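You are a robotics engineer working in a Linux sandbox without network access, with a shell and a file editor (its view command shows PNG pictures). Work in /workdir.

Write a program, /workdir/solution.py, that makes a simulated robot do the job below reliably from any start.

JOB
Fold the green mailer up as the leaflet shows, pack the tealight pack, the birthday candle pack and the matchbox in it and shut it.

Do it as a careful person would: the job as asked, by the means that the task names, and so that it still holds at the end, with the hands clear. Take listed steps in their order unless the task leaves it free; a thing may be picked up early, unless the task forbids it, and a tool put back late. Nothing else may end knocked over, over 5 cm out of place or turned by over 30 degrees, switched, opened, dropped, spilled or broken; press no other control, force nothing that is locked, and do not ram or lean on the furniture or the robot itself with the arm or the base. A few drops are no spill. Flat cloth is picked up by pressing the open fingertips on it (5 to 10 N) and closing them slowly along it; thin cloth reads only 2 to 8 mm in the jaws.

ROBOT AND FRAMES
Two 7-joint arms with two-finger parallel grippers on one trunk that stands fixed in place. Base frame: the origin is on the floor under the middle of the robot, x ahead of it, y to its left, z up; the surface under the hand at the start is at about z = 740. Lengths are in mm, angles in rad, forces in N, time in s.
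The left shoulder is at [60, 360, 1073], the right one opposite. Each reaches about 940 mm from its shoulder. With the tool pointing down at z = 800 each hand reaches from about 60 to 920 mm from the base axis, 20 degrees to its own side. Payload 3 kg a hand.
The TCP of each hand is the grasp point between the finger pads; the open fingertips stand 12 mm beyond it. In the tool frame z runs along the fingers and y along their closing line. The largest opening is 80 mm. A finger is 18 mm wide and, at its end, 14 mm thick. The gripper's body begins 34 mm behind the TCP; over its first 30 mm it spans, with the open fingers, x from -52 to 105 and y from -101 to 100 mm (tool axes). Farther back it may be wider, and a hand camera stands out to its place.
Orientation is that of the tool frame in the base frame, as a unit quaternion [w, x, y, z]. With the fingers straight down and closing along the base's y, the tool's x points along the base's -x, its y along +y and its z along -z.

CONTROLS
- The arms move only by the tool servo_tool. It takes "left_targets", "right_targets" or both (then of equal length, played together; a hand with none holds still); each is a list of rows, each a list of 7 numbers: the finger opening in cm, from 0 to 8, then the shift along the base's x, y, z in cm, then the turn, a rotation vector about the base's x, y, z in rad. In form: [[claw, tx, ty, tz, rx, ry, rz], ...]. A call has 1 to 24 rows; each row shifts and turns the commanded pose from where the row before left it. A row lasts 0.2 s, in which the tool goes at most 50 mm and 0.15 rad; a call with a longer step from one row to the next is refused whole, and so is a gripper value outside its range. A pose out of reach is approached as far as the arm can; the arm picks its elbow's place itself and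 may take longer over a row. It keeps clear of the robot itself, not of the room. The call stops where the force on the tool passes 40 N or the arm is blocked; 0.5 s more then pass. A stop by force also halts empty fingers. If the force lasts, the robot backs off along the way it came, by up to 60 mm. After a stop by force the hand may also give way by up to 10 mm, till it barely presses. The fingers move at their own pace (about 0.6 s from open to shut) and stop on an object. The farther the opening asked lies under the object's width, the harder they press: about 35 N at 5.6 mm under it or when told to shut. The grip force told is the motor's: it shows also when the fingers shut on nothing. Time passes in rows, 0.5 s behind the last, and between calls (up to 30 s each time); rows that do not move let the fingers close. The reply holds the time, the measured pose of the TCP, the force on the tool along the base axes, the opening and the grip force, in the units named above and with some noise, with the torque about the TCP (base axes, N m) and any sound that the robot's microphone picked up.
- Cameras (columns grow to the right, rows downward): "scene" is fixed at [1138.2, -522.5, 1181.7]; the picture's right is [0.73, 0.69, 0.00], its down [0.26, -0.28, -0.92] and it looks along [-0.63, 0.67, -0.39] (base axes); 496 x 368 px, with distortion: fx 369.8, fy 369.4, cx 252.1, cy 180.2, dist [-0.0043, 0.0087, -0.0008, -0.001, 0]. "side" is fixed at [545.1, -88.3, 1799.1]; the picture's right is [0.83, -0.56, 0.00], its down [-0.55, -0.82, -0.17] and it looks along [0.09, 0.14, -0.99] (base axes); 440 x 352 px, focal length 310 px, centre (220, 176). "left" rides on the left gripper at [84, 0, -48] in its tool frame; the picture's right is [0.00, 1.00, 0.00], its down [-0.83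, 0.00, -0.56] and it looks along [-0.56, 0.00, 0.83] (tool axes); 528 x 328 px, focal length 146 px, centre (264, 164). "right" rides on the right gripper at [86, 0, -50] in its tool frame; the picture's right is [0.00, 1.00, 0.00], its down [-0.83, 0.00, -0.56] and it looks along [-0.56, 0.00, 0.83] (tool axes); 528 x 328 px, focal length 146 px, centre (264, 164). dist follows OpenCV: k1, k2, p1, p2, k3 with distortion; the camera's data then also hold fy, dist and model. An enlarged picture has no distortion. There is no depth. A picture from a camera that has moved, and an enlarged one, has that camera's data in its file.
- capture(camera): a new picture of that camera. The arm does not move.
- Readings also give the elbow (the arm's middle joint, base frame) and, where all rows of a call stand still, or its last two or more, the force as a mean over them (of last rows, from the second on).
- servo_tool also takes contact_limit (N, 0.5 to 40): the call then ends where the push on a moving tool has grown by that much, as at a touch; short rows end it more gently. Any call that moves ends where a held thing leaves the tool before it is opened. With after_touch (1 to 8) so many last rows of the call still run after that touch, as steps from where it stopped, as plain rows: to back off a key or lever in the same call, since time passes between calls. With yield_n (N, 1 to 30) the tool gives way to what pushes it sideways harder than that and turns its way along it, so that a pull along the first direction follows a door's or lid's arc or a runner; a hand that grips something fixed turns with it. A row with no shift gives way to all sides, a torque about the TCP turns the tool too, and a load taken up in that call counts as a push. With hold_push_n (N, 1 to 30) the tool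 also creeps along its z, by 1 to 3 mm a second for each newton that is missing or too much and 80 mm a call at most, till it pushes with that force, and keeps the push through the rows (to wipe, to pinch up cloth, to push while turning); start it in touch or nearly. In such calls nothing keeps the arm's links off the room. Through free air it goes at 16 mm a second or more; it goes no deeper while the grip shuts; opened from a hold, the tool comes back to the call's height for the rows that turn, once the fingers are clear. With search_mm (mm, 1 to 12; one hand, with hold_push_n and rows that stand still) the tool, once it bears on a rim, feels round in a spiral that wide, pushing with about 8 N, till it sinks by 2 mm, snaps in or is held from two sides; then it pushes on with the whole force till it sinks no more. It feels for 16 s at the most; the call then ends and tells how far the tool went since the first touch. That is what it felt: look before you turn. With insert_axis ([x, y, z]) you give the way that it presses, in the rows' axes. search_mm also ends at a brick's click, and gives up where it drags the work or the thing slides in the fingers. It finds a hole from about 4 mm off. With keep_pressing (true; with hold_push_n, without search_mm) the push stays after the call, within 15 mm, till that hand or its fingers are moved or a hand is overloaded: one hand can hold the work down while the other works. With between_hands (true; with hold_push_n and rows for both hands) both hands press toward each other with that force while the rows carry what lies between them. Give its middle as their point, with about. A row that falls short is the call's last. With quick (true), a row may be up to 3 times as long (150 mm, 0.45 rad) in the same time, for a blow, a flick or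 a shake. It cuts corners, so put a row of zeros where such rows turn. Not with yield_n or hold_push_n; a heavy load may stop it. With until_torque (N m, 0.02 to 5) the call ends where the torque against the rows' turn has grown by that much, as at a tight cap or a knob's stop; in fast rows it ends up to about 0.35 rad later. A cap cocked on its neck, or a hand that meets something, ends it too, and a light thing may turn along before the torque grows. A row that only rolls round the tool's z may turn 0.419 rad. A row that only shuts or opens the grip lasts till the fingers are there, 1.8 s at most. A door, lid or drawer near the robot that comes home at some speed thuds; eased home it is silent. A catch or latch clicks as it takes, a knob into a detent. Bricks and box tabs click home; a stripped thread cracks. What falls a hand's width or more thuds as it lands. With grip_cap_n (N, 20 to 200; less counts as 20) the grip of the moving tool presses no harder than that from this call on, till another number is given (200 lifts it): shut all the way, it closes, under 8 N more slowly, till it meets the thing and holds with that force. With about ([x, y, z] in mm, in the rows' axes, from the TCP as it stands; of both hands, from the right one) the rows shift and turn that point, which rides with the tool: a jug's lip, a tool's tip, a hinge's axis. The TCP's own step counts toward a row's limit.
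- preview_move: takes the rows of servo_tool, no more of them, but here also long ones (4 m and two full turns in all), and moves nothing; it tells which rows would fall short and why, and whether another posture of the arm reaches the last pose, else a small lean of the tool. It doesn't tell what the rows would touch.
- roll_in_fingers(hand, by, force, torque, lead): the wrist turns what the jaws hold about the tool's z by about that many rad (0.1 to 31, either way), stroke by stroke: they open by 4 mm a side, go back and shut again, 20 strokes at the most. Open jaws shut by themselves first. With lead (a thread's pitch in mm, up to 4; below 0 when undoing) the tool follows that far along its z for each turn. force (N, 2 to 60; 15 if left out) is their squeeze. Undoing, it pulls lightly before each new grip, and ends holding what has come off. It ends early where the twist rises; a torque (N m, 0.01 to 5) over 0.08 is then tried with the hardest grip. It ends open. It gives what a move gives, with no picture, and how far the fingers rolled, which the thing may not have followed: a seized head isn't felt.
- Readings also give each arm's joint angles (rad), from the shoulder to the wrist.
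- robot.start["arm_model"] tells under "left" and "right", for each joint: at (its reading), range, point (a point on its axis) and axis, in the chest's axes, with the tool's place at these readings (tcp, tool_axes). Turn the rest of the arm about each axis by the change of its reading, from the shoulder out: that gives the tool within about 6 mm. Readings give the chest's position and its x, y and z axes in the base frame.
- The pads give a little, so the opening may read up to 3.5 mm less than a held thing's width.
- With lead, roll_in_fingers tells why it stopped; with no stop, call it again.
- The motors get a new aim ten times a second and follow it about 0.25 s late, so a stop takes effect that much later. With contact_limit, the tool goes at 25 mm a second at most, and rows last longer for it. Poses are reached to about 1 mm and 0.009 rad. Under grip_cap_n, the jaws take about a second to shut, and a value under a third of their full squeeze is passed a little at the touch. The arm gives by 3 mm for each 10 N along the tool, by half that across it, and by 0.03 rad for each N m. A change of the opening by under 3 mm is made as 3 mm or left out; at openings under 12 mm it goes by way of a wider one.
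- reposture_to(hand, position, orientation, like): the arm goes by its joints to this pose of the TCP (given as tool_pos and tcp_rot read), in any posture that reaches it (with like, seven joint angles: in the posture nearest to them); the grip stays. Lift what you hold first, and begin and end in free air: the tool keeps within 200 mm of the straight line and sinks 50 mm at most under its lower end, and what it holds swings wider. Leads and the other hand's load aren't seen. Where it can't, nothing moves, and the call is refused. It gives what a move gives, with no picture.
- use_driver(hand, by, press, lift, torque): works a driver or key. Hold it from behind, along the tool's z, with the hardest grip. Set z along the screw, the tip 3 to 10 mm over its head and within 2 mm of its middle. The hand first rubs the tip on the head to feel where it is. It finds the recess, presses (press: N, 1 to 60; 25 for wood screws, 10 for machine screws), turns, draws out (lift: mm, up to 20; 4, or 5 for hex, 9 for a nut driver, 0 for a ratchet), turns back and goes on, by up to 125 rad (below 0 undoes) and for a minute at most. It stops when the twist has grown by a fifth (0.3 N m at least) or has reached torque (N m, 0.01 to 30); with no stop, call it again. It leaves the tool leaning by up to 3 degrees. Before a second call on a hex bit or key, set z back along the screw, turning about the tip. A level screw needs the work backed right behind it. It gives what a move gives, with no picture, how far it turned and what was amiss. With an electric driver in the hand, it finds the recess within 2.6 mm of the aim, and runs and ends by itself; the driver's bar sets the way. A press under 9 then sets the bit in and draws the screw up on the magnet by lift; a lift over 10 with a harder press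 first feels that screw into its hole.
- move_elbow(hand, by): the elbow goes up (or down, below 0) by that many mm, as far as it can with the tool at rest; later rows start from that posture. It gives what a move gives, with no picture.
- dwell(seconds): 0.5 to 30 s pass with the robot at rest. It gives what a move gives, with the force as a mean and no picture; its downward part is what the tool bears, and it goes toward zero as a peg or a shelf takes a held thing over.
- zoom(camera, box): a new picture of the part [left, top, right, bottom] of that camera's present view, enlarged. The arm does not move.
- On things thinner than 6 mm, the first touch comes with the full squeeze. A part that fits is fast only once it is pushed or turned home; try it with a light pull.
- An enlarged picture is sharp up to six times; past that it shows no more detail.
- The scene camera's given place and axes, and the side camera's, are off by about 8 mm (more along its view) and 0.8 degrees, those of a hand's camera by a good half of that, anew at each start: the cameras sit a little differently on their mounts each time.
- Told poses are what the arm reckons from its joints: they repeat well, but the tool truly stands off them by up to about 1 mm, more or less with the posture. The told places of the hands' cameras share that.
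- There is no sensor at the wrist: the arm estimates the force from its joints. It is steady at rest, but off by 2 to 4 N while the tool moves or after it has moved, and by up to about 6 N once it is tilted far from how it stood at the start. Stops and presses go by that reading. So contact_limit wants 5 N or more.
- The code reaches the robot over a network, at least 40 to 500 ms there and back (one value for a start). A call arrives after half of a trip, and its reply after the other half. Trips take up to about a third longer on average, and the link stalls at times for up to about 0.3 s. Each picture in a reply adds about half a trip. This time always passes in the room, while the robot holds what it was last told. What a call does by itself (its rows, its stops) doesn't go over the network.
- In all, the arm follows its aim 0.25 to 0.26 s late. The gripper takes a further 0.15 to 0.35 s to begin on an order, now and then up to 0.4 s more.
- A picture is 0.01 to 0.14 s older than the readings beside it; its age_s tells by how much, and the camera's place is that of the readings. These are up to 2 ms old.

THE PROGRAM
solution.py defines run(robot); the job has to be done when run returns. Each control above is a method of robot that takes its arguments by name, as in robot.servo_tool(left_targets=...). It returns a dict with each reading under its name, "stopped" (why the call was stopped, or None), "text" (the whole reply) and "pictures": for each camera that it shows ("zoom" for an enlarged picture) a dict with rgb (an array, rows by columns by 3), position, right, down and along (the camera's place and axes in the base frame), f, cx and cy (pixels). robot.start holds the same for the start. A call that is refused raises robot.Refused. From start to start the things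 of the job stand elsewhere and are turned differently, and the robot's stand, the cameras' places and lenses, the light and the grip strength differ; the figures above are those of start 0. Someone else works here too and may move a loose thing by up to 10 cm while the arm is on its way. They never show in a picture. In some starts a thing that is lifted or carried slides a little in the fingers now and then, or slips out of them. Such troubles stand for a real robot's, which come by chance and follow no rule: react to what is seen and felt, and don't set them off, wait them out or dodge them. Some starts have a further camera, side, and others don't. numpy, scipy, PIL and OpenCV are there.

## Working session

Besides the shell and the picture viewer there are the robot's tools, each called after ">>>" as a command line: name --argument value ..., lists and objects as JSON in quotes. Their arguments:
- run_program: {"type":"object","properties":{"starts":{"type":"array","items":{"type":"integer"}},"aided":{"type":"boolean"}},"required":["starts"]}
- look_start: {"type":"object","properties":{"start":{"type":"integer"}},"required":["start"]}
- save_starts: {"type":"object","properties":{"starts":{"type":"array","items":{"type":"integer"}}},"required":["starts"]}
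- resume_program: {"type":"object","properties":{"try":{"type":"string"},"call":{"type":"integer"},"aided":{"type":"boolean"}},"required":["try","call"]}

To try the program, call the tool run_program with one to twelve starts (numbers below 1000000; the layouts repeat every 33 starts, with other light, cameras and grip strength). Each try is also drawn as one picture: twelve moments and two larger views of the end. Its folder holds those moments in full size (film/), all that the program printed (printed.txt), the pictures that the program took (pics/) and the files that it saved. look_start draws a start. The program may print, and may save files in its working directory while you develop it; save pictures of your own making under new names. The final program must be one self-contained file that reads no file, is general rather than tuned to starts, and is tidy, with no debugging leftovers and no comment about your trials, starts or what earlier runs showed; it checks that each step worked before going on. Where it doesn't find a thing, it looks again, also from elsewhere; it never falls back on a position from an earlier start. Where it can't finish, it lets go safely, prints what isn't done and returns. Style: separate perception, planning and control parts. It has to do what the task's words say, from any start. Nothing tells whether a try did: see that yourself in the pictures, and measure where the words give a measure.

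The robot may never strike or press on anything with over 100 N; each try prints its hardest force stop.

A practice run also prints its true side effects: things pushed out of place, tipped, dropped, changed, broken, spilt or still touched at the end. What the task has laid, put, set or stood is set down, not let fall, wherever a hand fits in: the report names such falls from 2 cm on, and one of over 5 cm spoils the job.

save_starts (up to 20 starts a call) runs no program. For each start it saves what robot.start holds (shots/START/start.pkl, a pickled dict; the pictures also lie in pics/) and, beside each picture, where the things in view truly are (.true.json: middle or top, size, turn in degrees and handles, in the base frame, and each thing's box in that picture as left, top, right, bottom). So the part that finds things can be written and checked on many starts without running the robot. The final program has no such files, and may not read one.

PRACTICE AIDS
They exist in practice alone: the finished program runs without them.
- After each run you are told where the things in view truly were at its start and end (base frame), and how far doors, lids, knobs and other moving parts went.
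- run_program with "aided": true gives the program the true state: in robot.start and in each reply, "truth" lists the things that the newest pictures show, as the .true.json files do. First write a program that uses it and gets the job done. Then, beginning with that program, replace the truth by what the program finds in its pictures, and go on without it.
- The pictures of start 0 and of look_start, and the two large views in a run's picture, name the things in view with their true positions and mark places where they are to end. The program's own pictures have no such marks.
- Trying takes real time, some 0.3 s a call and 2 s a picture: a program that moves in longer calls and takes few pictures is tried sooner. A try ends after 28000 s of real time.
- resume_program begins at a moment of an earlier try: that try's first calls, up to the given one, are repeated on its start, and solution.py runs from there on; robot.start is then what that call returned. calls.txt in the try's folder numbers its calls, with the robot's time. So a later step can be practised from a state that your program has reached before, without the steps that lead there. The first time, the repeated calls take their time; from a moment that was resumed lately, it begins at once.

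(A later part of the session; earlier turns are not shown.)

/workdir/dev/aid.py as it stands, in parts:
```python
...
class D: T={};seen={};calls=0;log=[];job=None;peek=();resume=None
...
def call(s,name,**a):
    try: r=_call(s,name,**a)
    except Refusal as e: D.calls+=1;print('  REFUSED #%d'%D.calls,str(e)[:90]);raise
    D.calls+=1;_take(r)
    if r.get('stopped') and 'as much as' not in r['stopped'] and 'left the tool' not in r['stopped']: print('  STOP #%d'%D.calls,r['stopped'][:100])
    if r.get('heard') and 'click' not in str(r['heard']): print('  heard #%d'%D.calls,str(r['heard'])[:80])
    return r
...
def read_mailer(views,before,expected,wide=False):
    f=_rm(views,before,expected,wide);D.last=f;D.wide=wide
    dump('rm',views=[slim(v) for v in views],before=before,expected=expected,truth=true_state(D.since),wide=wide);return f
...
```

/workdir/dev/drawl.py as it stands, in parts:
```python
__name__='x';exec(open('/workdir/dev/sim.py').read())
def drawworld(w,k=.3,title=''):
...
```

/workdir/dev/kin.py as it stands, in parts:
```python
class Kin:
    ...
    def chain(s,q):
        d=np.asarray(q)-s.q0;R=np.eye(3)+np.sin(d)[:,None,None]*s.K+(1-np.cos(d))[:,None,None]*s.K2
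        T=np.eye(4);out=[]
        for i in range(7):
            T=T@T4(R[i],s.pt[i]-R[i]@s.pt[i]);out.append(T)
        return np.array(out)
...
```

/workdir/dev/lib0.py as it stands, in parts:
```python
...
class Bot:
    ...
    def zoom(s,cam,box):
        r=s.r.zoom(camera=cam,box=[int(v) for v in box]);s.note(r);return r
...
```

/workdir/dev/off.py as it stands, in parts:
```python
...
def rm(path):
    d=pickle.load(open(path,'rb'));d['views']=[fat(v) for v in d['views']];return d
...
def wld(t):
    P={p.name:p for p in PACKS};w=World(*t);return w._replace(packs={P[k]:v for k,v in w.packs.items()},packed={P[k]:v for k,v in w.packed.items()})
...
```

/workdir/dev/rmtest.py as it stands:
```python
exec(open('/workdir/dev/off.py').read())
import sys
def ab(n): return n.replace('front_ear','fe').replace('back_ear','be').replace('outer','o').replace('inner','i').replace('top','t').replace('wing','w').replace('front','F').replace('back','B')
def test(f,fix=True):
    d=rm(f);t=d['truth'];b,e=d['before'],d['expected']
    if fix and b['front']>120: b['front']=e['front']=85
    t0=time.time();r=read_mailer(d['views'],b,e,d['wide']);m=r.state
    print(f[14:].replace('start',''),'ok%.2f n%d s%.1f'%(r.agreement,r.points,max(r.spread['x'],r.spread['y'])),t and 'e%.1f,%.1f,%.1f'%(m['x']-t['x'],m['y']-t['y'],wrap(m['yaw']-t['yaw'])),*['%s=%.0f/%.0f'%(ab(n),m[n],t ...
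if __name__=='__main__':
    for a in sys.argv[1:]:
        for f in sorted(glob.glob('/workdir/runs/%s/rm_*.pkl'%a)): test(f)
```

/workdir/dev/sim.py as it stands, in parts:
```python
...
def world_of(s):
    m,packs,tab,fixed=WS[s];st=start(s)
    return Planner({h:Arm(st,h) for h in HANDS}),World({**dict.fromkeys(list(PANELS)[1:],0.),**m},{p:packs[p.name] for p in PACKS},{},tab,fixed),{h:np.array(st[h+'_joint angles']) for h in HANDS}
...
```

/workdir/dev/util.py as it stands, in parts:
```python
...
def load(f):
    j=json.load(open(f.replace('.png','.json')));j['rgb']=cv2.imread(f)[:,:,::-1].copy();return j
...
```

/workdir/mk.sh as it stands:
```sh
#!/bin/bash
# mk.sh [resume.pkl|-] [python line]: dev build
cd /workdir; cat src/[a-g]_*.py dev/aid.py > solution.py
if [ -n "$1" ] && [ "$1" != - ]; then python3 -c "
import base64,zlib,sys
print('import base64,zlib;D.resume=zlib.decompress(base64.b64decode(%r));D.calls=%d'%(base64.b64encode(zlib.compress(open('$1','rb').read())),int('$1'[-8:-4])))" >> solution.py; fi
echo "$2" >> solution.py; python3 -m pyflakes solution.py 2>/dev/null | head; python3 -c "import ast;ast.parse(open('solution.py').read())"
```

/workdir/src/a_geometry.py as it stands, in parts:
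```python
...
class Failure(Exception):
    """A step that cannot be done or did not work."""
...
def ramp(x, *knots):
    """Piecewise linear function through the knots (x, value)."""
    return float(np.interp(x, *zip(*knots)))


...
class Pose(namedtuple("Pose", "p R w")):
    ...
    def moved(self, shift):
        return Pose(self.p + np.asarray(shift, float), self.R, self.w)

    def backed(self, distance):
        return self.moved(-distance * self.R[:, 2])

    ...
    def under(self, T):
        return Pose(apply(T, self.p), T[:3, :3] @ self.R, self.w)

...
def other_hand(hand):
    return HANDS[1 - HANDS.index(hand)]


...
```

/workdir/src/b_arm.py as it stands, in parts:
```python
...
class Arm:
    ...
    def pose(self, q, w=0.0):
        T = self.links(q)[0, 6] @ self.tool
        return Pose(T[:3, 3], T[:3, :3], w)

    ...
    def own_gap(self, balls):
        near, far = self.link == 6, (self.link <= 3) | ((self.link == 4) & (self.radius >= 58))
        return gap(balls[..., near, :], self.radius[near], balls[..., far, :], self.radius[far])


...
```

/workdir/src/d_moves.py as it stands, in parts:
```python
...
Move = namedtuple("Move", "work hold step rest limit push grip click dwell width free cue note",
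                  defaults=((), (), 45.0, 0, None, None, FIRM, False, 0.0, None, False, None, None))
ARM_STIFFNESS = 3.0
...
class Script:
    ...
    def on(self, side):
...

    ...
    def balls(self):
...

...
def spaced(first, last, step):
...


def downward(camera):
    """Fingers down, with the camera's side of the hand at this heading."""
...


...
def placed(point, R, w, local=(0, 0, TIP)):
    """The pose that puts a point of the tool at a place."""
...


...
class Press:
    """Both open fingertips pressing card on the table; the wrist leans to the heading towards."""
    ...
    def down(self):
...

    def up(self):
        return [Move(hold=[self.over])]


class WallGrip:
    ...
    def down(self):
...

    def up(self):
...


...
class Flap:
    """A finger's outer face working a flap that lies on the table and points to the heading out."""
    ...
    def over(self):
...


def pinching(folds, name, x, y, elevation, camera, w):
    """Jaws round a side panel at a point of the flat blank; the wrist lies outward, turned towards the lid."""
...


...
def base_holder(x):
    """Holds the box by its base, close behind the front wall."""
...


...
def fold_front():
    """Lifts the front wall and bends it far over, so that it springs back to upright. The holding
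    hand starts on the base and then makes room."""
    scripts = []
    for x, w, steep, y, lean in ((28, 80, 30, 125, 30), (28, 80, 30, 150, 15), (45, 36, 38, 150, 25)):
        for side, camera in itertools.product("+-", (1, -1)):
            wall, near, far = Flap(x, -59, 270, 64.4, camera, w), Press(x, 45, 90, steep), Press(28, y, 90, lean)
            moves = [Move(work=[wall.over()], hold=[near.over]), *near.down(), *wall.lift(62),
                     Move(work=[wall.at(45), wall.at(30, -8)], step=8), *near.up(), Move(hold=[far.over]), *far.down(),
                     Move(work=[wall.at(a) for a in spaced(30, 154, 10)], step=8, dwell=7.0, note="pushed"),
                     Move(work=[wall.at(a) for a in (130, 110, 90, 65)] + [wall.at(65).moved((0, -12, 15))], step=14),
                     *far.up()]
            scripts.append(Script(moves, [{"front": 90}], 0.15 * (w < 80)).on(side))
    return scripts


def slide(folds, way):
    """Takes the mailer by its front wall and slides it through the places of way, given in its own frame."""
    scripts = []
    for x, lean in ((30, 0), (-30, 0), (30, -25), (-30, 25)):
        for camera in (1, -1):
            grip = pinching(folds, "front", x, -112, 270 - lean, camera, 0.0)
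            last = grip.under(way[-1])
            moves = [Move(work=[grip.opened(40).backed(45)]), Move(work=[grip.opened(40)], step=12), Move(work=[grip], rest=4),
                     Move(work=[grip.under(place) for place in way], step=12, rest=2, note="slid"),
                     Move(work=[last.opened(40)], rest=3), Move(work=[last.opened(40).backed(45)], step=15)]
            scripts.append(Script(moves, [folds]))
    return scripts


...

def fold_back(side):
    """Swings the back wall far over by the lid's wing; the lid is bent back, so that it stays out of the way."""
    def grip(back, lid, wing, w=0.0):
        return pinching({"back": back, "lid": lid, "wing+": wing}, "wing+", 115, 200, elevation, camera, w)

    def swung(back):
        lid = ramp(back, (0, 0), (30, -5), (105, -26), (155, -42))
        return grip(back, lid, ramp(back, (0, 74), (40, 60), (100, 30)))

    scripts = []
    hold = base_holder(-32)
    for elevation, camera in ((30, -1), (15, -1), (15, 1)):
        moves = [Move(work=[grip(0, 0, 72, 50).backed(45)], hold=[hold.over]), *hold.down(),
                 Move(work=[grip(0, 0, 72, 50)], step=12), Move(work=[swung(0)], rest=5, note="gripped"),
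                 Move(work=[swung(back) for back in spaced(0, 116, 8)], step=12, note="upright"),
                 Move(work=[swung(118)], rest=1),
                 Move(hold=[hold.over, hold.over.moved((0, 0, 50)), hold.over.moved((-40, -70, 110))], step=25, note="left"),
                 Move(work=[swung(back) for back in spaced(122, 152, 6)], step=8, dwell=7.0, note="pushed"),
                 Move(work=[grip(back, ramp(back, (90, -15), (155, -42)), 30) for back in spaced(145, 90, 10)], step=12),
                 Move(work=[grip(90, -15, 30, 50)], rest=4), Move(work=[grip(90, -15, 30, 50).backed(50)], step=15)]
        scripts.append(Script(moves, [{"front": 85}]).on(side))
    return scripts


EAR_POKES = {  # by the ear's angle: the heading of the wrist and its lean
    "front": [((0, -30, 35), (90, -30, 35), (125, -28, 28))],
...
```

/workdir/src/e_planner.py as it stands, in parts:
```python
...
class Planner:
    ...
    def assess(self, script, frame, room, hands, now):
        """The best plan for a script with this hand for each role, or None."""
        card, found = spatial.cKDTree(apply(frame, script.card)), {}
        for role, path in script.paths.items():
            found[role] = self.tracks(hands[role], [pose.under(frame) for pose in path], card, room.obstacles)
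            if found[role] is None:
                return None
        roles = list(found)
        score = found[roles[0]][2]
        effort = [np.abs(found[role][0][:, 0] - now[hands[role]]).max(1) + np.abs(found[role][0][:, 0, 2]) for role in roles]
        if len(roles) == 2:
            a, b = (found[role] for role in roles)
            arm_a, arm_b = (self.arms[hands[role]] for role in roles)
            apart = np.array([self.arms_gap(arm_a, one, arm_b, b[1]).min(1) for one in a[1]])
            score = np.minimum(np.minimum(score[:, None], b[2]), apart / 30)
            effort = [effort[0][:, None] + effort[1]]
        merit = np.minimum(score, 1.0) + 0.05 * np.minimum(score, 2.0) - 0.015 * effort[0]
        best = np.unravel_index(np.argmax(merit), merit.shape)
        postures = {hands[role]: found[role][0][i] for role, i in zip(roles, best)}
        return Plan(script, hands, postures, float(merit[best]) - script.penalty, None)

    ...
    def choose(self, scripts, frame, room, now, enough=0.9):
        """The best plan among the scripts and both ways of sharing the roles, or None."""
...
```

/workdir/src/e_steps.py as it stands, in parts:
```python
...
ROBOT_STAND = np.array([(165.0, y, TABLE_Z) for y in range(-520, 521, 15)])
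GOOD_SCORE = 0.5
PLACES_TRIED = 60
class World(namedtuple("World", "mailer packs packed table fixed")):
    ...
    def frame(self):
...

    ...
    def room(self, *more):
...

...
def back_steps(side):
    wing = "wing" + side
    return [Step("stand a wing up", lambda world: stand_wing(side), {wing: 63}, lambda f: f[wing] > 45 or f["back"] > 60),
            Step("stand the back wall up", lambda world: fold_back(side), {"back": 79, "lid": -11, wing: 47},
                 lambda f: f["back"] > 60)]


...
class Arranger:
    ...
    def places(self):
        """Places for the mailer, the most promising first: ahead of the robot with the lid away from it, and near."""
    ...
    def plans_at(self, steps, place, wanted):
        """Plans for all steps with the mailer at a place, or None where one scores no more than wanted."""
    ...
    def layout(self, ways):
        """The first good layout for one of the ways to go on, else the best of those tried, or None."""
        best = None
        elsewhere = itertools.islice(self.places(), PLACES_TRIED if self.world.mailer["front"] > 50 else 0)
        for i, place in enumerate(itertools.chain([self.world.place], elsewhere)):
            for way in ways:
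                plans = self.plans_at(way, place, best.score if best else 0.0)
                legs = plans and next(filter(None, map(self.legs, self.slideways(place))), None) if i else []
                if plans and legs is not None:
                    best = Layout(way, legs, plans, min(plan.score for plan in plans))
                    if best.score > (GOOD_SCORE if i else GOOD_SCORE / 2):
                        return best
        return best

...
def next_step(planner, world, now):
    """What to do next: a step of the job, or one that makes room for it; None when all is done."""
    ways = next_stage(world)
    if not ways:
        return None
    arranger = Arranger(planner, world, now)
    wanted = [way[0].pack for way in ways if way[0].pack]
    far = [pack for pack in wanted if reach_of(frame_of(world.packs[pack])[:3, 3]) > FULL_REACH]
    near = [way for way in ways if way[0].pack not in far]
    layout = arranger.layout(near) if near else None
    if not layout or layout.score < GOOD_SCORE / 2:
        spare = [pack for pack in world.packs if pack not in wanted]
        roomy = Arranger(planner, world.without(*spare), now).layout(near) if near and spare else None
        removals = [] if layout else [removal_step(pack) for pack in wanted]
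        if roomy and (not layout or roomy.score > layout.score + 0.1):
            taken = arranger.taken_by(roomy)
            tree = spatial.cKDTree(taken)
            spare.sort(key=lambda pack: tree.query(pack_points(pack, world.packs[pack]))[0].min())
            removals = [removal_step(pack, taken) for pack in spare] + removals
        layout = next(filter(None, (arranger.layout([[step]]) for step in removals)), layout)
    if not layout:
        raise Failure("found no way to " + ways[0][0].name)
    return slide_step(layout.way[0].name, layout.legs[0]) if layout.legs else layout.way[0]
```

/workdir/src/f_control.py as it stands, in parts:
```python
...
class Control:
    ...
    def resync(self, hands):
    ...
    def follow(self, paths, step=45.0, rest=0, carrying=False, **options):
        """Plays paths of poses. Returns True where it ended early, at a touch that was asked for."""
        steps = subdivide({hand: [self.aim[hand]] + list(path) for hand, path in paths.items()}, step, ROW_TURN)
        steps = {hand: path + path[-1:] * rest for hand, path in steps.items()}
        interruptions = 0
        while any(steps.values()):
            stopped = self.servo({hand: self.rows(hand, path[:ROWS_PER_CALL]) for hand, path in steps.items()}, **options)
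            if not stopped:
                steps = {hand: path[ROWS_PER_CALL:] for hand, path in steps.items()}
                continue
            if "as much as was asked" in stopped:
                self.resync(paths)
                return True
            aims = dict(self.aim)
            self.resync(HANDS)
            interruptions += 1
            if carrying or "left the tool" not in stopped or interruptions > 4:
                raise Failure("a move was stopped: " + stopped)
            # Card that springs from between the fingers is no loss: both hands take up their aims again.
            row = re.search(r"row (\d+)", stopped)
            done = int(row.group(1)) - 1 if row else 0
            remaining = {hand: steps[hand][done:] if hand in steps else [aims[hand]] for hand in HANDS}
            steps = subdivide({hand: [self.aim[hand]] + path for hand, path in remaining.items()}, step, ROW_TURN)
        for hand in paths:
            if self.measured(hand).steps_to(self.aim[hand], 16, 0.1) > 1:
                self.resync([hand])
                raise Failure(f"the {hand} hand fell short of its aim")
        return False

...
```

>>> resume_program --try "089_start0" --call 151

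```text
start 0: the program ran to its end; ended at 209 s after 8 calls; force stops 0; side effects: parcel left dust is still touched; picture: runs/090_start0/film.png
truly, at the start (base frame, mm): green mailer middle [518.0, 186.0, 741.0], turned -23.0 degrees; tealight pack middle [647.0, -114.0, 749.0], turned 82.0 degrees; green mailer inside top [519.0, 190.0, 743.0], turned -23.0 degrees; birthday candle pack middle [774.0, -51.0, 748.0], turned -132.0 degrees; matchbox middle [760.0, 27.0, 748.0], turned -127.0 degrees; green mailer back wall middle [553.0, 270.0, 741.0], turned to -0.0 degrees (shut 90.0, open 0.0); green mailer left back ear middle [450.0, 312.0, 741.0], turned to 0.0 degrees (shut 90.0, open 0.0); green mailer lid middle [588.0, 353.0, 741.0], turned to -0.0 degrees (shut 90.0, open 0.0); green mailer right back ear middle [655.0, 226.0, 741.0], turned to 0.0 degrees (shut 90.0, open 0.0); green mailer left outer wall middle [406.0, 233.0, 741.0], turned to -0.0 degrees (shut 90.0, open 0.0); green mailer left lid wing middle [495.0, 393.0, 741.0], turned to 0.0 degrees (shut 90.0, open 0.0); green mailer right outer wall middle [629.0, 139.0, 741.0], turned to -0.0 degrees (shut 90.0, open 0.0); green mailer right lid wing middle [681.0, 315.0, 741.0], turned to 0.0 degrees (shut 90.0, open 0.0); green mailer left wall top middle [373.0, 246.0, 741.0], turned to 0.0 degrees (shut 90.0, open 0.0); green mailer front wall middle [483.0, 102.0, 741.0], turned to 0.0 degrees (shut 90.0, open 0.0); green mailer right wall top middle [663.0, 125.0, 741.0], turned to 0.0 degrees (shut 90.0, open 0.0)
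truly, at the end (base frame, mm): green mailer middle [530.0, 147.0, 743.0], turned -75.0 degrees; tealight pack middle [647.0, -114.0, 749.0], turned 82.0 degrees; green mailer inside top [534.0, 148.0, 744.0], turned -75.0 degrees; birthday candle pack middle [774.0, -51.0, 748.0], turned -132.0 degrees; matchbox middle [760.0, 27.0, 748.0], turned -127.0 degrees; green mailer left lid wing middle [531.0, 250.0, 862.0], turned to 32.4 degrees (shut 90.0, open 0.0); green mailer front wall middle [471.0, 132.0, 775.0], turned to 86.6 degrees (shut 90.0, open 0.0); green mailer back wall middle [578.0, 160.0, 774.0], turned to 105.9 degrees (shut 90.0, open 0.0); green mailer lid middle [569.0, 159.0, 863.0], turned to -15.1 degrees (shut 90.0, open 0.0); green mailer right lid wing middle [595.0, 61.0, 864.0], turned to 0.0 degrees (shut 90.0, open 0.0); green mailer right front ear middle [495.0, 23.0, 775.0], turned to -10.9 degrees (shut 90.0, open 0.0); green mailer right back ear middle [607.0, 53.0, 774.0], turned to 0.1 degrees (shut 90.0, open 0.0); green mailer right outer wall middle [561.0, 30.0, 745.0], turned to 0.4 degrees (shut 90.0, open 0.0); green mailer left back ear middle [550.0, 268.0, 771.0], turned to 0.1 degrees (shut 90.0, open 0.0); green mailer tuck flap middle [567.0, 160.0, 949.0], turned to 0.0 degrees (shut 90.0, open 0.0); green mailer left front ear middle [438.0, 237.0, 772.0], turned to -10.9 degrees (shut 90.0, open 0.0)
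truly, parts that move: green mailer back wall turns from 90 (shut) to 0 (open) degrees: -0 at the start, -0 to 107.9 on the way, 105.9 at the end; green mailer left back ear turns from 90 (shut) to 0 (open) degrees: 0 at the start, 0 to 0.1 on the way, 0.1 at the end; green mailer lid turns from 90 (shut) to 0 (open) degrees: -0 at the start, -16 to 0.1 on the way, -15.1 at the end; green mailer right back ear turns from 90 (shut) to 0 (open) degrees: 0 at the start, 0 to 0.1 on the way, 0.1 at the end; green mailer left outer wall turns from 90 (shut) to 0 (open) degrees: -0 at the start, -0 to 0.6 on the way, 0 at the end; green mailer left lid wing turns from 90 (shut) to 0 (open) degrees: 0 at the start, 0 to 124.7 on the way, 32.4 at the end; green mailer right outer wall turns from 90 (shut) to 0 (open) degrees: -0 at the start, -0 to 0.6 on the way, 0.4 at the end; green mailer right lid wing turns from 90 (shut) to 0 (open) degrees: 0 at the start, 0 to 0.1 on the way, 0 at the end
{'left_tool_pos': [520.4, 259.8, 878.2], 'left_tcp_rot': [0.561, 0.292, 0.74, -0.23], 'left_ft_force': [7.0, 1.9, 3.5], 'left_torque': [0.22, -0.85, 0.06], 'left_width': 3.2, 'left_finger_force': 35.4, 'left_joint angles': [0.459, 0.222, -0.469, 2.697, 2.306, 1.201, -2.869], 'left_elbow': [203.0, 331.1, 1365.1], 'right_tool_pos': [528.4, 115.7, 757.1], 'right_ft_force': [-1.5, -1.2, 12.1], 'right_width': 79.8, 'right_joint angles': [0.796, 0.792, -0.003, 1.808, -0.208, 0.398, 0.695], "left joints allow a turn about the tool's z of": [1.396, -4.887]}
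[528.0, 114.4, 760.0] [1.1, 0.2, -0.5] [5.5, 1.0, 5.7] None
[527.9, 113.9, 769.5] [-0.2, -0.3, -0.9] [5.6, 1.0, 5.6] None
[528.2, 114.3, 780.2] [1.6, 0.5, -0.7] [5.5, 1.1, 5.4] None
[528.1, 113.7, 789.7] [0.4, 0.5, -0.2] [5.1, 1.1, 6.5] None
[528.6, 114.2, 800.4] [0.4, 0.3, 0.5] [5.2, 1.2, 6.0] None
[528.3, 113.9, 810.4] [-0.3, -0.3, 0.8] [5.2, 1.3, 5.8] None
```

```bash
cd /workdir && cat > solution.py <<'E'
import numpy as np
from PIL import Image
def run(robot):
    s=robot.start;print(s['text'][:900])
    ims=[robot.zoom(camera='scene',box=[120,40,370,226])['pictures']['zoom']['rgb'],robot.capture(camera='right')['pictures']['right']['rgb']]
    Image.fromarray(np.hstack([ims[0][20:348],ims[1]]).astype(np.uint8)).save('two.png')
E
```

```text
(no output)
```

>>> resume_program --try "089_start0" --call 152

```text
start 0: the program ran to its end; ended at 205 s after 2 calls; force stops 1, the hardest at 40 N; side effects: parcel is still touched; parcel left dust is still touched; picture: runs/091_start0/film.png
truly, at the start (base frame, mm): green mailer middle [518.0, 186.0, 741.0], turned -23.0 degrees; tealight pack middle [647.0, -114.0, 749.0], turned 82.0 degrees; green mailer inside top [519.0, 190.0, 743.0], turned -23.0 degrees; birthday candle pack middle [774.0, -51.0, 748.0], turned -132.0 degrees; matchbox middle [760.0, 27.0, 748.0], turned -127.0 degrees; green mailer back wall middle [553.0, 270.0, 741.0], turned to -0.0 degrees (shut 90.0, open 0.0); green mailer left back ear middle [450.0, 312.0, 741.0], turned to 0.0 degrees (shut 90.0, open 0.0); green mailer lid middle [588.0, 353.0, 741.0], turned to -0.0 degrees (shut 90.0, open 0.0); green mailer right back ear middle [655.0, 226.0, 741.0], turned to 0.0 degrees (shut 90.0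, open 0.0); green mailer left outer wall middle [406.0, 233.0, 741.0], turned to -0.0 degrees (shut 90.0, open 0.0); green mailer left lid wing middle [495.0, 393.0, 741.0], turned to 0.0 degrees (shut 90.0, open 0.0); green mailer right outer wall middle [629.0, 139.0, 741.0], turned to -0.0 degrees (shut 90.0, open 0.0); green mailer right lid wing middle [681.0, 315.0, 741.0], turned to 0.0 degrees (shut 90.0, open 0.0); green mailer left wall top middle [373.0, 246.0, 741.0], turned to 0.0 degrees (shut 90.0, open 0.0); green mailer front wall middle [483.0, 102.0, 741.0], turned to 0.0 degrees (shut 90.0, open 0.0); green mailer right wall top middle [663.0, 125.0, 741.0], turned to 0.0 degrees (shut 90.0, open 0.0)
truly, at the end (base frame, mm): green mailer middle [526.0, 145.0, 742.0], turned -73.0 degrees; tealight pack middle [647.0, -114.0, 749.0], turned 82.0 degrees; green mailer inside top [530.0, 146.0, 744.0], turned -73.0 degrees; birthday candle pack middle [774.0, -51.0, 748.0], turned -132.0 degrees; matchbox middle [760.0, 27.0, 748.0], turned -127.0 degrees; green mailer left lid wing middle [532.0, 250.0, 863.0], turned to 30.4 degrees (shut 90.0, open 0.0); green mailer front wall middle [468.0, 128.0, 774.0], turned to 86.4 degrees (shut 90.0, open 0.0); green mailer back wall middle [578.0, 161.0, 774.0], turned to 98.5 degrees (shut 90.0, open 0.0); green mailer right outer wall middle [562.0, 29.0, 743.0], turned to 0.2 degrees (shut 90.0, open 0.0); green mailer right front ear middle [495.0, 20.0, 774.0], turned to -10.9 degrees (shut 90.0, open 0.0); green mailer right back ear middle [611.0, 55.0, 774.0], turned to 0.1 degrees (shut 90.0, open 0.0); green mailer left back ear middle [546.0, 268.0, 772.0], turned to 0.1 degrees (shut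 90.0, open 0.0); green mailer lid middle [572.0, 160.0, 864.0], turned to -7.1 degrees (shut 90.0, open 0.0); green mailer right wall top middle [572.0, -5.0, 744.0], turned to 0.0 degrees (shut 90.0, open 0.0); green mailer tuck flap middle [570.0, 160.0, 950.0], turned to 0.0 degrees (shut 90.0, open 0.0); green mailer right lid wing middle [601.0, 63.0, 865.0], turned to 0.0 degrees (shut 90.0, open 0.0)
truly, parts that move: green mailer back wall turns from 90 (shut) to 0 (open) degrees: -0 at the start, -0 to 107.9 on the way, 98.5 at the end; green mailer left back ear turns from 90 (shut) to 0 (open) degrees: 0 at the start, 0 to 0.1 on the way, 0.1 at the end; green mailer lid turns from 90 (shut) to 0 (open) degrees: -0 at the start, -16 to -0 on the way, -7.1 at the end; green mailer right back ear turns from 90 (shut) to 0 (open) degrees: 0 at the start, 0 to 0.1 on the way, 0.1 at the end; green mailer left outer wall turns from 90 (shut) to 0 (open) degrees: -0 at the start, -0 to -0 on the way, -0 at the end; green mailer left lid wing turns from 90 (shut) to 0 (open) degrees: 0 at the start, 0 to 30.6 on the way, 30.4 at the end; green mailer right outer wall turns from 90 (shut) to 0 (open) degrees: -0 at the start, -0 to 0.4 on the way, 0.2 at the end; green mailer right lid wing turns from 90 (shut) to 0 (open) degrees: 0 at the start, 0 to 0 on the way, 0 at the end
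time_s: 204.3
left_tool_pos: [521.3, 259.7, 880.6]
left_tcp_rot: [0.564, 0.295, 0.738, -0.224]
left_ft_force: [5.2, -1.0, 1.9]
left_torque: [0.27, -0.54, 0.06]
left_width: 2.9
left_finger_force: 35.4
left_joint angles: [0.463, 0.211, -0.469, 2.698, 2.314, 1.192, -2.883]
left_elbow: [200.0, 332.1, 1367.1]
right_tool_pos: [528.7, 116.0, 758.2]
right_tcp_rot: [0.084, -0.142, 0.986, 0.011]
right_ft_force: [1.5, 0.5, 2.1]
right_torque: [-0.06, 0.3, -0.2]
right_width: 79.8
right_finger_force: 0.1
right_joint angles: [0.796, 0.791, -0.002, 1.806, -0.206, 0.405, 0.693]
right_elbow: [258.2, -158.1, 1237.2]
right joints allow a turn about the tool's z of: [2.094, -4.887]
chest position: [-0.2, 0.1, 1073.0]
chest axes: [[1.0, 0.0, 0.0001], [0.0, 1.0, 0.0], [-0.0001, 0.0, 1.0]]
stops so far: 1, the hardest at 40 N
stopped in row 2 (right hand): the force on the tool passed its limit at 40 N (the rea
```

View /workdir/runs/091_start0/two.png

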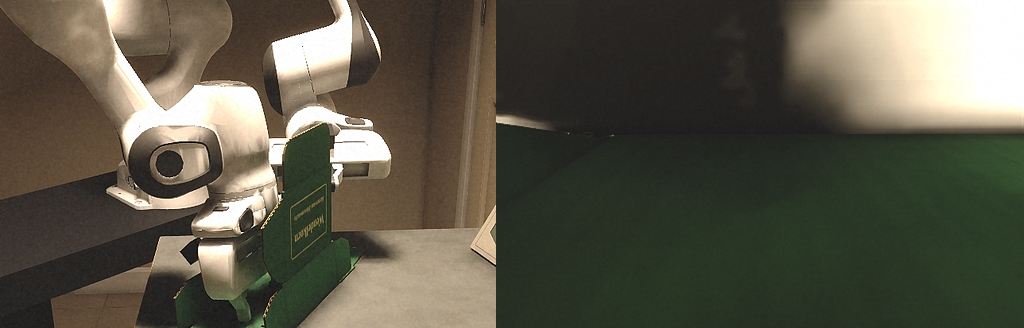

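```bash
cd /workdir && cat > solution.py <<'E'
import numpy as np
def run(robot):
    def go(rows):
        r=robot.servo_tool(right_targets=[[8,*v,0,0,0] for v in rows]);print(rows,r['right_tool_pos'],r['right_ft_force'],r['left_ft_force'],(r['stopped'] or '')[:90],r.get('heard'));return r
    def back(r):
        d=(np.array([528.6,115.2,756.5-4.5])-r['right_tool_pos'])/10;return go([[round(float(x),2) for x in d/4]]*4)
    for rows in ([[0,0,1.52]]*2,[[0,0,1.52]]*2+[[0,0,2.5]]*2,[[0,0,.5]]*6,[[0,0,3]]):
        back(go(rows))
E
```

```text
(no output)
```

>>> resume_program --try "089_start0" --call 151

```text
start 0: the program ran to its end; ended at 214 s after 8 calls; force stops 1, the hardest at 40 N; side effects: parcel is still touched; parcel left dust is still touched; picture: runs/092_start0/film.png
truly, at the start (base frame, mm): green mailer middle [518.0, 186.0, 741.0], turned -23.0 degrees; tealight pack middle [647.0, -114.0, 749.0], turned 82.0 degrees; green mailer inside top [519.0, 190.0, 743.0], turned -23.0 degrees; birthday candle pack middle [774.0, -51.0, 748.0], turned -132.0 degrees; matchbox middle [760.0, 27.0, 748.0], turned -127.0 degrees; green mailer back wall middle [553.0, 270.0, 741.0], turned to -0.0 degrees (shut 90.0, open 0.0); green mailer left back ear middle [450.0, 312.0, 741.0], turned to 0.0 degrees (shut 90.0, open 0.0); green mailer lid middle [588.0, 353.0, 741.0], turned to -0.0 degrees (shut 90.0, open 0.0); green mailer right back ear middle [655.0, 226.0, 741.0], turned to 0.0 degrees (shut 90.0, open 0.0); green mailer left outer wall middle [406.0, 233.0, 741.0], turned to -0.0 degrees (shut 90.0, open 0.0); green mailer left lid wing middle [495.0, 393.0, 741.0], turned to 0.0 degrees (shut 90.0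, open 0.0); green mailer right outer wall middle [629.0, 139.0, 741.0], turned to -0.0 degrees (shut 90.0, open 0.0); green mailer right lid wing middle [681.0, 315.0, 741.0], turned to 0.0 degrees (shut 90.0, open 0.0); green mailer left wall top middle [373.0, 246.0, 741.0], turned to 0.0 degrees (shut 90.0, open 0.0); green mailer front wall middle [483.0, 102.0, 741.0], turned to 0.0 degrees (shut 90.0, open 0.0); green mailer right wall top middle [663.0, 125.0, 741.0], turned to 0.0 degrees (shut 90.0, open 0.0)
truly, at the end (base frame, mm): green mailer middle [516.0, 146.0, 741.0], turned -77.0 degrees; tealight pack middle [647.0, -114.0, 749.0], turned 82.0 degrees; green mailer inside top [519.0, 147.0, 743.0], turned -77.0 degrees; birthday candle pack middle [774.0, -51.0, 748.0], turned -132.0 degrees; matchbox middle [760.0, 27.0, 748.0], turned -127.0 degrees; green mailer left lid wing middle [532.0, 249.0, 864.0], turned to 33.5 degrees (shut 90.0, open 0.0); green mailer back wall middle [571.0, 159.0, 774.0], turned to 93.6 degrees (shut 90.0, open 0.0); green mailer front wall middle [456.0, 131.0, 774.0], turned to 86.4 degrees (shut 90.0, open 0.0); green mailer right outer wall middle [544.0, 28.0, 742.0], turned to 0.2 degrees (shut 90.0, open 0.0); green mailer right back ear middle [597.0, 51.0, 773.0], turned to 0.1 degrees (shut 90.0, open 0.0); green mailer right front ear middle [477.0, 23.0, 772.0], turned to -10.9 degrees (shut 90.0, open 0.0); green mailer left back ear middle [545.0, 267.0, 773.0], turned to 0.1 degrees (shut 90.0, open 0.0); green mailer lid middle [568.0, 158.0, 864.0], turned to -2.4 degrees (shut 90.0, open 0.0); green mailer right wall top middle [552.0, -7.0, 742.0], turned to 0.0 degrees (shut 90.0, open 0.0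); green mailer tuck flap middle [566.0, 158.0, 950.0], turned to 0.0 degrees (shut 90.0, open 0.0); green mailer right lid wing middle [591.0, 60.0, 864.0], turned to 0.0 degrees (shut 90.0, open 0.0)
truly, parts that move: green mailer back wall turns from 90 (shut) to 0 (open) degrees: -0 at the start, -0 to 107.9 on the way, 93.6 at the end; green mailer left back ear turns from 90 (shut) to 0 (open) degrees: 0 at the start, 0 to 0.1 on the way, 0.1 at the end; green mailer lid turns from 90 (shut) to 0 (open) degrees: -0 at the start, -16 to -0 on the way, -2.4 at the end; green mailer right back ear turns from 90 (shut) to 0 (open) degrees: 0 at the start, 0 to 0.1 on the way, 0.1 at the end; green mailer left outer wall turns from 90 (shut) to 0 (open) degrees: -0 at the start, -0 to 1.1 on the way, 1.1 at the end; green mailer left lid wing turns from 90 (shut) to 0 (open) degrees: 0 at the start, 0 to 34.4 on the way, 33.5 at the end; green mailer right outer wall turns from 90 (shut) to 0 (open) degrees: -0 at the start, -0 to 0.4 on the way, 0.2 at the end; green mailer right lid wing turns from 90 (shut) to 0 (open) degrees: 0 at the start, 0 to 0 on the way, 0 at the end
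[[0, 0, 1.52], [0, 0, 1.52]] [528.5, 116.3, 758.2] [1.5, 0.5, 2.1] [5.2, -1.0, 1.9] stopped in row 2 (right hand): the force on the tool passed its limit at 40 N (the reading None
[[0.0, -0.03, -0.16], [0.0, -0.03, -0.16], [0.0, -0.03, -0.16], [0.0, -0.03, -0.16]] [528.6, 116.1, 757.1] [-0.8, 0.4, 11.2] [5.2, -2.8, 2.3]  None
[[0, 0, 1.52], [0, 0, 1.52], [0, 0, 2.5], [0, 0, 2.5]] [527.9, 114.3, 830.6] [2.1, 1.5, -0.9] [4.4, -0.2, 2.6]  None
[[0.02, 0.02, -1.97], [0.02, 0.02, -1.97], [0.02, 0.02, -1.97], [0.02, 0.02, -1.97]] [529.4, 116.4, 757.1] [-1.3, -2.4, 9.4] [5.5, -3.2, 2.9]  None
[[0, 0, 0.5], [0, 0, 0.5], [0, 0, 0.5], [0, 0, 0.5], [0, 0, 0.5], [0, 0, 0.5]] [529.4, 115.6, 782.8] [-0.2, -1.3, -1.4] [4.4, 0.7, 4.1]  None
[[-0.02, -0.01, -0.77], [-0.02, -0.01, -0.77], [-0.02, -0.01, -0.77], [-0.02, -0.01, -0.77]] [529.4, 115.4, 756.8] [-1.1, -2.5, 10.0] [4.8, -3.1, 4.3]  None
[[0, 0, 3]] [528.0, 114.7, 780.8] [0.7, -0.8, 0.2] [4.7, -0.1, 3.9]  None
[[0.02, 0.01, -0.72], [0.02, 0.01, -0.72], [0.02, 0.01, -0.72], [0.02, 0.01, -0.72]] [529.5, 116.0, 757.0] [-1.3, -2.4, 7.9] [5.0, -2.3, 4.6]  None
```

```bash
cd /workdir && cat > /tmp/t.py <<'E'
__name__='x';exec(open('/workdir/dev/rmtest.py').read())
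for f in sorted(glob.glob('/workdir/runs/089_start0/rm_*'))[3:-2]:
    d=rm(f);t=d['truth'];b,e=d['before'],d['expected'];r=read_mailer(d['views'],b,e,d['wide'])
    print(f[-8:-4],d['wide'],len(d['views']),'%.2f'%r.agreement,{k:tuple(round(s.get(k,999)) for s in(b,e,r.state,t)) for k in('x','y','yaw','front','back','lid','wing-')})
E
OMP_NUM_THREADS=1 python3 /tmp/t.py
```

```text
0161 False 3 0.91 {'x': (537, 537, 500, 500), 'y': (149, 149, 127, 126), 'yaw': (-74, -74, -61, -60), 'front': (86, 86, 85, 86), 'back': (0, 79, 49, 48), 'lid': (0, -11, -2, -1), 'wing-': (62, 47, 59, 60)}
0180 False 3 0.77 {'x': (500, 535, 534, 535), 'y': (127, 90, 89, 88), 'yaw': (-61, -86, -86, -86), 'front': (85, 85, 85, 85), 'back': (49, 49, 46, 44), 'lid': (-2, -2, -4, -2), 'wing-': (59, 59, 58, 60)}
0198 False 4 0.14 {'x': (534, 534, 541, 534), 'y': (89, 89, 88, 87), 'yaw': (-86, -86, -86, -86), 'front': (85, 85, 85, 81), 'back': (46, 46, 46, 40), 'lid': (-4, -4, -9, -2), 'wing-': (58, 58, 59, 60)}
0204 True 6 0.51 {'x': (534, 534, 525, 534), 'y': (89, 89, 86, 87), 'yaw': (-86, -86, -86, -86), 'front': (85, 85, 96, 81), 'back': (46, 46, 11, 40), 'lid': (-4, -4, -8, -2), 'wing-': (58, 58, 59, 60)}
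0210 True 8 0.49 {'x': (534, 534, 525, 534), 'y': (89, 89, 86, 87), 'yaw': (-86, -86, -86, -86), 'front': (85, 85, 97, 81), 'back': (46, 46, 11, 40), 'lid': (-4, -4, -7, -2), 'wing-': (58, 58, 59, 60)}
0215 True 10 0.49 {'x': (534, 534, 525, 534), 'y': (89, 89, 87, 87), 'yaw': (-86, -86, -86, -86), 'front': (85, 85, 97, 81), 'back': (46, 46, 10, 40), 'lid': (-4, -4, -6, -2), 'wing-': (58, 58, 59, 60)}
0220 True 12 0.52 {'x': (534, 534, 525, 534), 'y': (89, 89, 87, 87), 'yaw': (-86, -86, -86, -86), 'front': (85, 85, 104, 81), 'back': (46, 46, 10, 40), 'lid': (-4, -4, -5, -2), 'wing-': (58, 58, 59, 60)}
```

```bash
cd /workdir && tail -9 runs/089_start6/calls.txt; cat > /tmp/t.py <<'E'
__name__='x';exec(open('/workdir/dev/sim.py').read())
np.set_printoptions(precision=2)
d=pickle.load(open('/workdir/runs/089_start6/w_0058.pkl','rb'));w=wld(d['world']);pl=world_of(6)[0];now=d['now']
scs=fold_front();p=pl.choose(scs,w.frame,w.room(),now);print(scs.index(p.script),p.hands,p.score)
for h,q in p.route:
    a,o=pl.arms[h],pl.arms[other_hand(h)];B=a.balls(q)[0];O=o.balls(now[other_hand(h)])[0]
    G=np.linalg.norm(B[:,None]-O,axis=2)-a.radius[:,None]-o.radius;i,j=np.unravel_index(G.argmin(),G.shape)
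    print(h,q,a.pose(q).p.round(),round(G.min()),a.link[i],B[i].round(),a.radius[i],o.link[j],O[j].round(),round(a.own_gap(a.balls(q))[0]));now[h]=q
E
OMP_NUM_THREADS=1 python3 /tmp/t.py
```

```text
54 73.2 s zoom
55 74.7 s zoom
56 75.2 s zoom
57 75.6 s zoom
58 76.0 s zoom
59 87.8 s reposture_to
60 90.8 s reposture_to
61 96.5 s reposture_to
62 102.1 s reposture_to
11 {'work': 'left', 'hold': 'right'} 0.4427538985209105
left [ 0.46 -0.2  -0.01  2.03  0.    1.31 -0.43] [ 507.  142. 1175.] 378 4 [ 389.   89. 1401.] 35.0 4 [ 297. -351. 1454.] 172
left [ 1.25  0.19 -0.    1.86  0.02  1.09 -0.08] [ 252. -217. 1053.] 64 6 [ 180. -236. 1111.] 27.0 0 [  60. -360. 1073.] 173
right [-0.9  -0.4   0.    2.    0.    1.54 -0.8 ] [ 326. -695. 1260.] 64 0 [  60. -360. 1073.] 85.0 6 [ 180. -236. 1111.] 154
right [-0.54  0.2   1.01  1.95 -0.01  1.73  0.26] [ 453. -164. 1053.] 20 4 [ 370. -231. 1355.] 58.0 5 [ 256. -216. 1298.] 130
```

```bash
cd /workdir && cat > /tmp/ed.py <<'E'
def sub(f,a,b,n=1):
    f=f if '/' in f else [x for x in __import__('glob').glob('/workdir/src/%s_*.py'%f)][0]
    s=open(f).read();assert a in s,(f,a);open(f,'w').write(s.replace(a,b) if n==0 else s.replace(a,b,n))
E
cp /tmp/ed.py dev/ed.py; python3 - <<'E'
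exec(open('/workdir/dev/ed.py').read())
sub('dev/aid.py',"except Refusal as e: D.calls+=1;print","except Refusal as e: print")
sub('d','for x, w, steep, y, lean in ((28, 80, 30, 125, 30), (28, 80, 30, 150, 15), (45, 36, 38, 150, 25)):','for y, lean in ((125, 30), (150, 15)):')
sub('d','Flap(x, -59, 270, 64.4, camera, w), Press(x, 45, 90, steep),','Flap(28, -59, 270, 64.4, camera), Press(28, 45, 90, 30),')
sub('d',', 0.15 * (w < 80))',')')
sub('d','''    def up(self):
        return [Move(hold=[self.over])]
''','''    def up(self):
        return [Move(hold=[self.touching.moved(UP * 3)], step=2), Move(hold=[self.over], step=10)]
''')
sub('d','''def slide(folds, way):
    """Takes the mailer by its front wall and slides it through the places of way, given in its own frame."""
    scripts = []
''','''def slide_flat(folds, way):
    """Presses the open fingertips on the flat blank and slides it through the places of way, given in its own frame."""
    scripts = []
    for y, camera in itertools.product((20, 90), (270, 90, 0, 180)):
        touching = placed((0, y, CARD), downward(camera), 80.0)
        pressing = touching.moved(-UP * 10 / ARM_STIFFNESS)
        moves = [Move(work=[touching.moved(UP * 25)]), Move(work=[touching.moved(UP * 4)], step=12),
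                 Move(work=[pressing], step=1.5, rest=2), Move(work=[pressing.under(place) for place in way], step=10, rest=2),
                 Move(work=[touching.under(way[-1]).moved(UP * 25)], step=8)]
        scripts.append(Script(moves, [folds]))
    return scripts


def slide(folds, way):
    """Takes the mailer by its front wall and slides it through the places of way, given in its own frame."""
    if folds["front"] < 40:
        return slide_flat(folds, way)
    scripts = []
''')
s=open('/workdir/src/d_moves.py').read();a=s.index('def fold_back');b=s.index('EAR_POKES =')
s=s[:a]+'''def fold_back(side, folds):
    """Swings the back wall far over by the lid's wing; the lid is bent back, so that it stays out of the way."""
    def grip(back, lid, wing, w=0.0):
        return pinching({"back": back, "lid": lid, "wing+": wing}, "wing+", 115, 200, elevation, camera, w)

    def swung(back):
        lid = ramp(back, (0, 0), (30, -5), (105, -26), (155, -42))
        return grip(back, lid, ramp(back, (0, 74), (40, 60), (100, 30)))

    first = max(folds["back"], 0)
    found = first, folds["lid"], max(folds["wing" + side], ramp(first, (0, 72), (25, 0)))
    scripts = []
    hold = base_holder(-32)
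    for elevation, camera in ((30, -1), (15, -1), (15, 1)):
        moves = [Move(work=[grip(*found, 50).backed(45)], hold=[hold.over]), *hold.down(),
                 Move(work=[grip(*found, 50)], step=12), Move(work=[grip(*found)], rest=5, width=CARD, note="gripped"),
                 Move(work=[swung(back) for back in spaced(first, 116, 8)], step=12, rest=2, note="upright"), *hold.up(),
                 Move(hold=[hold.over.moved((0, 0, 50)), hold.over.moved((-40, -70, 110))], step=20, note="left"),
                 Move(work=[swung(back) for back in spaced(122, 152, 6)], step=8, dwell=7.0, note="pushed"),
                 Move(work=[grip(back, ramp(back, (90, -15), (155, -42)), 30) for back in spaced(145, 90, 10)], step=12),
                 Move(work=[grip(90, -15, 30, 50)], rest=4), Move(work=[grip(90, -15, 30, 50).backed(50)], step=15)]
        scripts.append(Script(moves, [{"front": 85}]).on(side))
    return scripts


'''+s[b:];open('/workdir/src/d_moves.py','w').write(s)
sub('src/e_steps.py','lambda world: fold_back(side), {','lambda world: fold_back(side, world.mailer), {')
sub('src/e_steps.py','lambda f: f[wing] > 45 or f["back"] > 60','lambda f: f[wing] > 45 or f["back"] > 25')
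sub('src/e_steps.py','GOOD_SCORE = 0.5','FAIR_SCORE, GOOD_SCORE = 0.4, 0.6')
sub('src/e_steps.py','''        elsewhere = itertools.islice(self.places(), PLACES_TRIED if self.world.mailer["front"] > 50 else 0)
        for i, place in enumerate(itertools.chain([self.world.place], elsewhere)):
            for way in ways:
                plans = self.plans_at(way, place, best.score if best else 0.0)''','''        for i, place in enumerate(itertools.chain([self.world.place], itertools.islice(self.places(), PLACES_TRIED))):
            for way in ways:
                plans = self.plans_at(way, place, best.score + 0.1 * bool(i) if best else 0.0)''')
sub('src/e_steps.py','GOOD_SCORE if i else GOOD_SCORE / 2','GOOD_SCORE if i else FAIR_SCORE')
sub('src/e_steps.py','layout.score < GOOD_SCORE / 2','layout.score < FAIR_SCORE')
sub('src/e_planner.py','score[:, None], b[2]), apart / 30)','score[:, None], b[2]), (apart - 10) / 30)')
# go on gently after a jolt
sub('f','''            if "as much as was asked" in stopped:
                self.resync(paths)
                return True
            aims = dict(self.aim)
            self.resync(HANDS)
            interruptions += 1
            if carrying or "left the tool" not in stopped or interruptions > 4:
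                raise Failure("a move was stopped: " + stopped)
            # Card that springs from between the fingers is no loss: both hands take up their aims again.
''','''            if "as much as was asked" in stopped and not jolted:
                self.resync(paths)
                return True
            aims = dict(self.aim)
            self.resync(HANDS)
            interruptions += 1
            if "passed its limit" in stopped and not jolted and "contact_limit" not in options:
                jolted, options = True, {**options, "contact_limit": 22.0}
            elif carrying or "left the tool" not in stopped or interruptions > 4:
                raise Failure("a move was stopped: " + stopped.partition("(the readings")[0])
            # Card that springs from between the fingers or against them is no harm: both hands take up their aims again.
''')
sub('f','        interruptions = 0\n','        interruptions, jolted = 0, False\n')
E
(OMP_NUM_THREADS=1 nohup python3 dev/sim.py 6 0 1 2 3 4 5 7 8 9 > /tmp/sa.txt 2>&1 &) ; OMP_NUM_THREADS=1 timeout 560 python3 dev/sim.py 10 11 12 13 14 15 16 17 18 19 > /tmp/sb.txt 2>&1; sleep 15; cat /tmp/sa.txt /tmp/sb.txt | sed -E 's/>[-0-9,]+/>/g; s/ drag[-0-9,]+/D/g' | cut -c1-220
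```

```text
6 > front > BACK(0.4) SIDE- > SIDE+ candle tealight matchbox LID 41s
0 front > BACK > SIDE+ > SIDE- tealight > candle > matchbox > LID 35s
1 front > BACK > SIDE+ SIDE- tealight > candle move matchboxD matchbox > LID 26s
2 front > BACK > SIDE+ SIDE- candle tealight >[19s] move matchboxD > matchbox LID 51s
3 front > BACK > SIDE+ SIDE- candle > move tealightD tealight matchbox LID 36s
4 front > BACK > SIDE- > SIDE+ > candle > tealight matchbox > LID 30s
5 > front > BACK SIDE- > SIDE+ candle tealight matchbox LID 30s
7 front >[23s] BACK SIDE- SIDE+ candle tealight matchbox LID 42s
8 front BACK SIDE+ > SIDE- tealight > candle > move matchboxD matchbox LID 31s
9 front >[21s] BACK SIDE+ SIDE- move candleD candle move tealightD tealight > matchbox > LID 50s
10 > front >[34s] BACK SIDE- > SIDE+ candle tealight matchbox > LID 61s
11 front > BACK > SIDE+ SIDE- candle >[19s] move tealightD tealight matchbox > LID 46s
12 front > BACK SIDE+ > SIDE- tealight > move candleD candle matchbox LID 28s
13 front >[16s] BACK > SIDE- > SIDE+ candle tealight > matchbox > LID 59s
14 front > BACK SIDE- > SIDE+ > candle tealight > matchbox LID 22s
15 front > BACK SIDE- > SIDE+ candle tealight matchbox LID 25s
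16 front BACK SIDE+ > SIDE- tealight > candle > matchbox LID 26s
17 front > BACK > SIDE+ SIDE- candle > move tealightD > tealight matchbox > LID 37s
18 front >[36s] BACK SIDE+ SIDE- tealight > candle matchbox > LID 60s
19 front BACK > SIDE- >[21s] SIDE+ candle tealight matchbox LID 48s
```

```bash
cd /workdir && ./mk.sh
```

```text
(no output)
```

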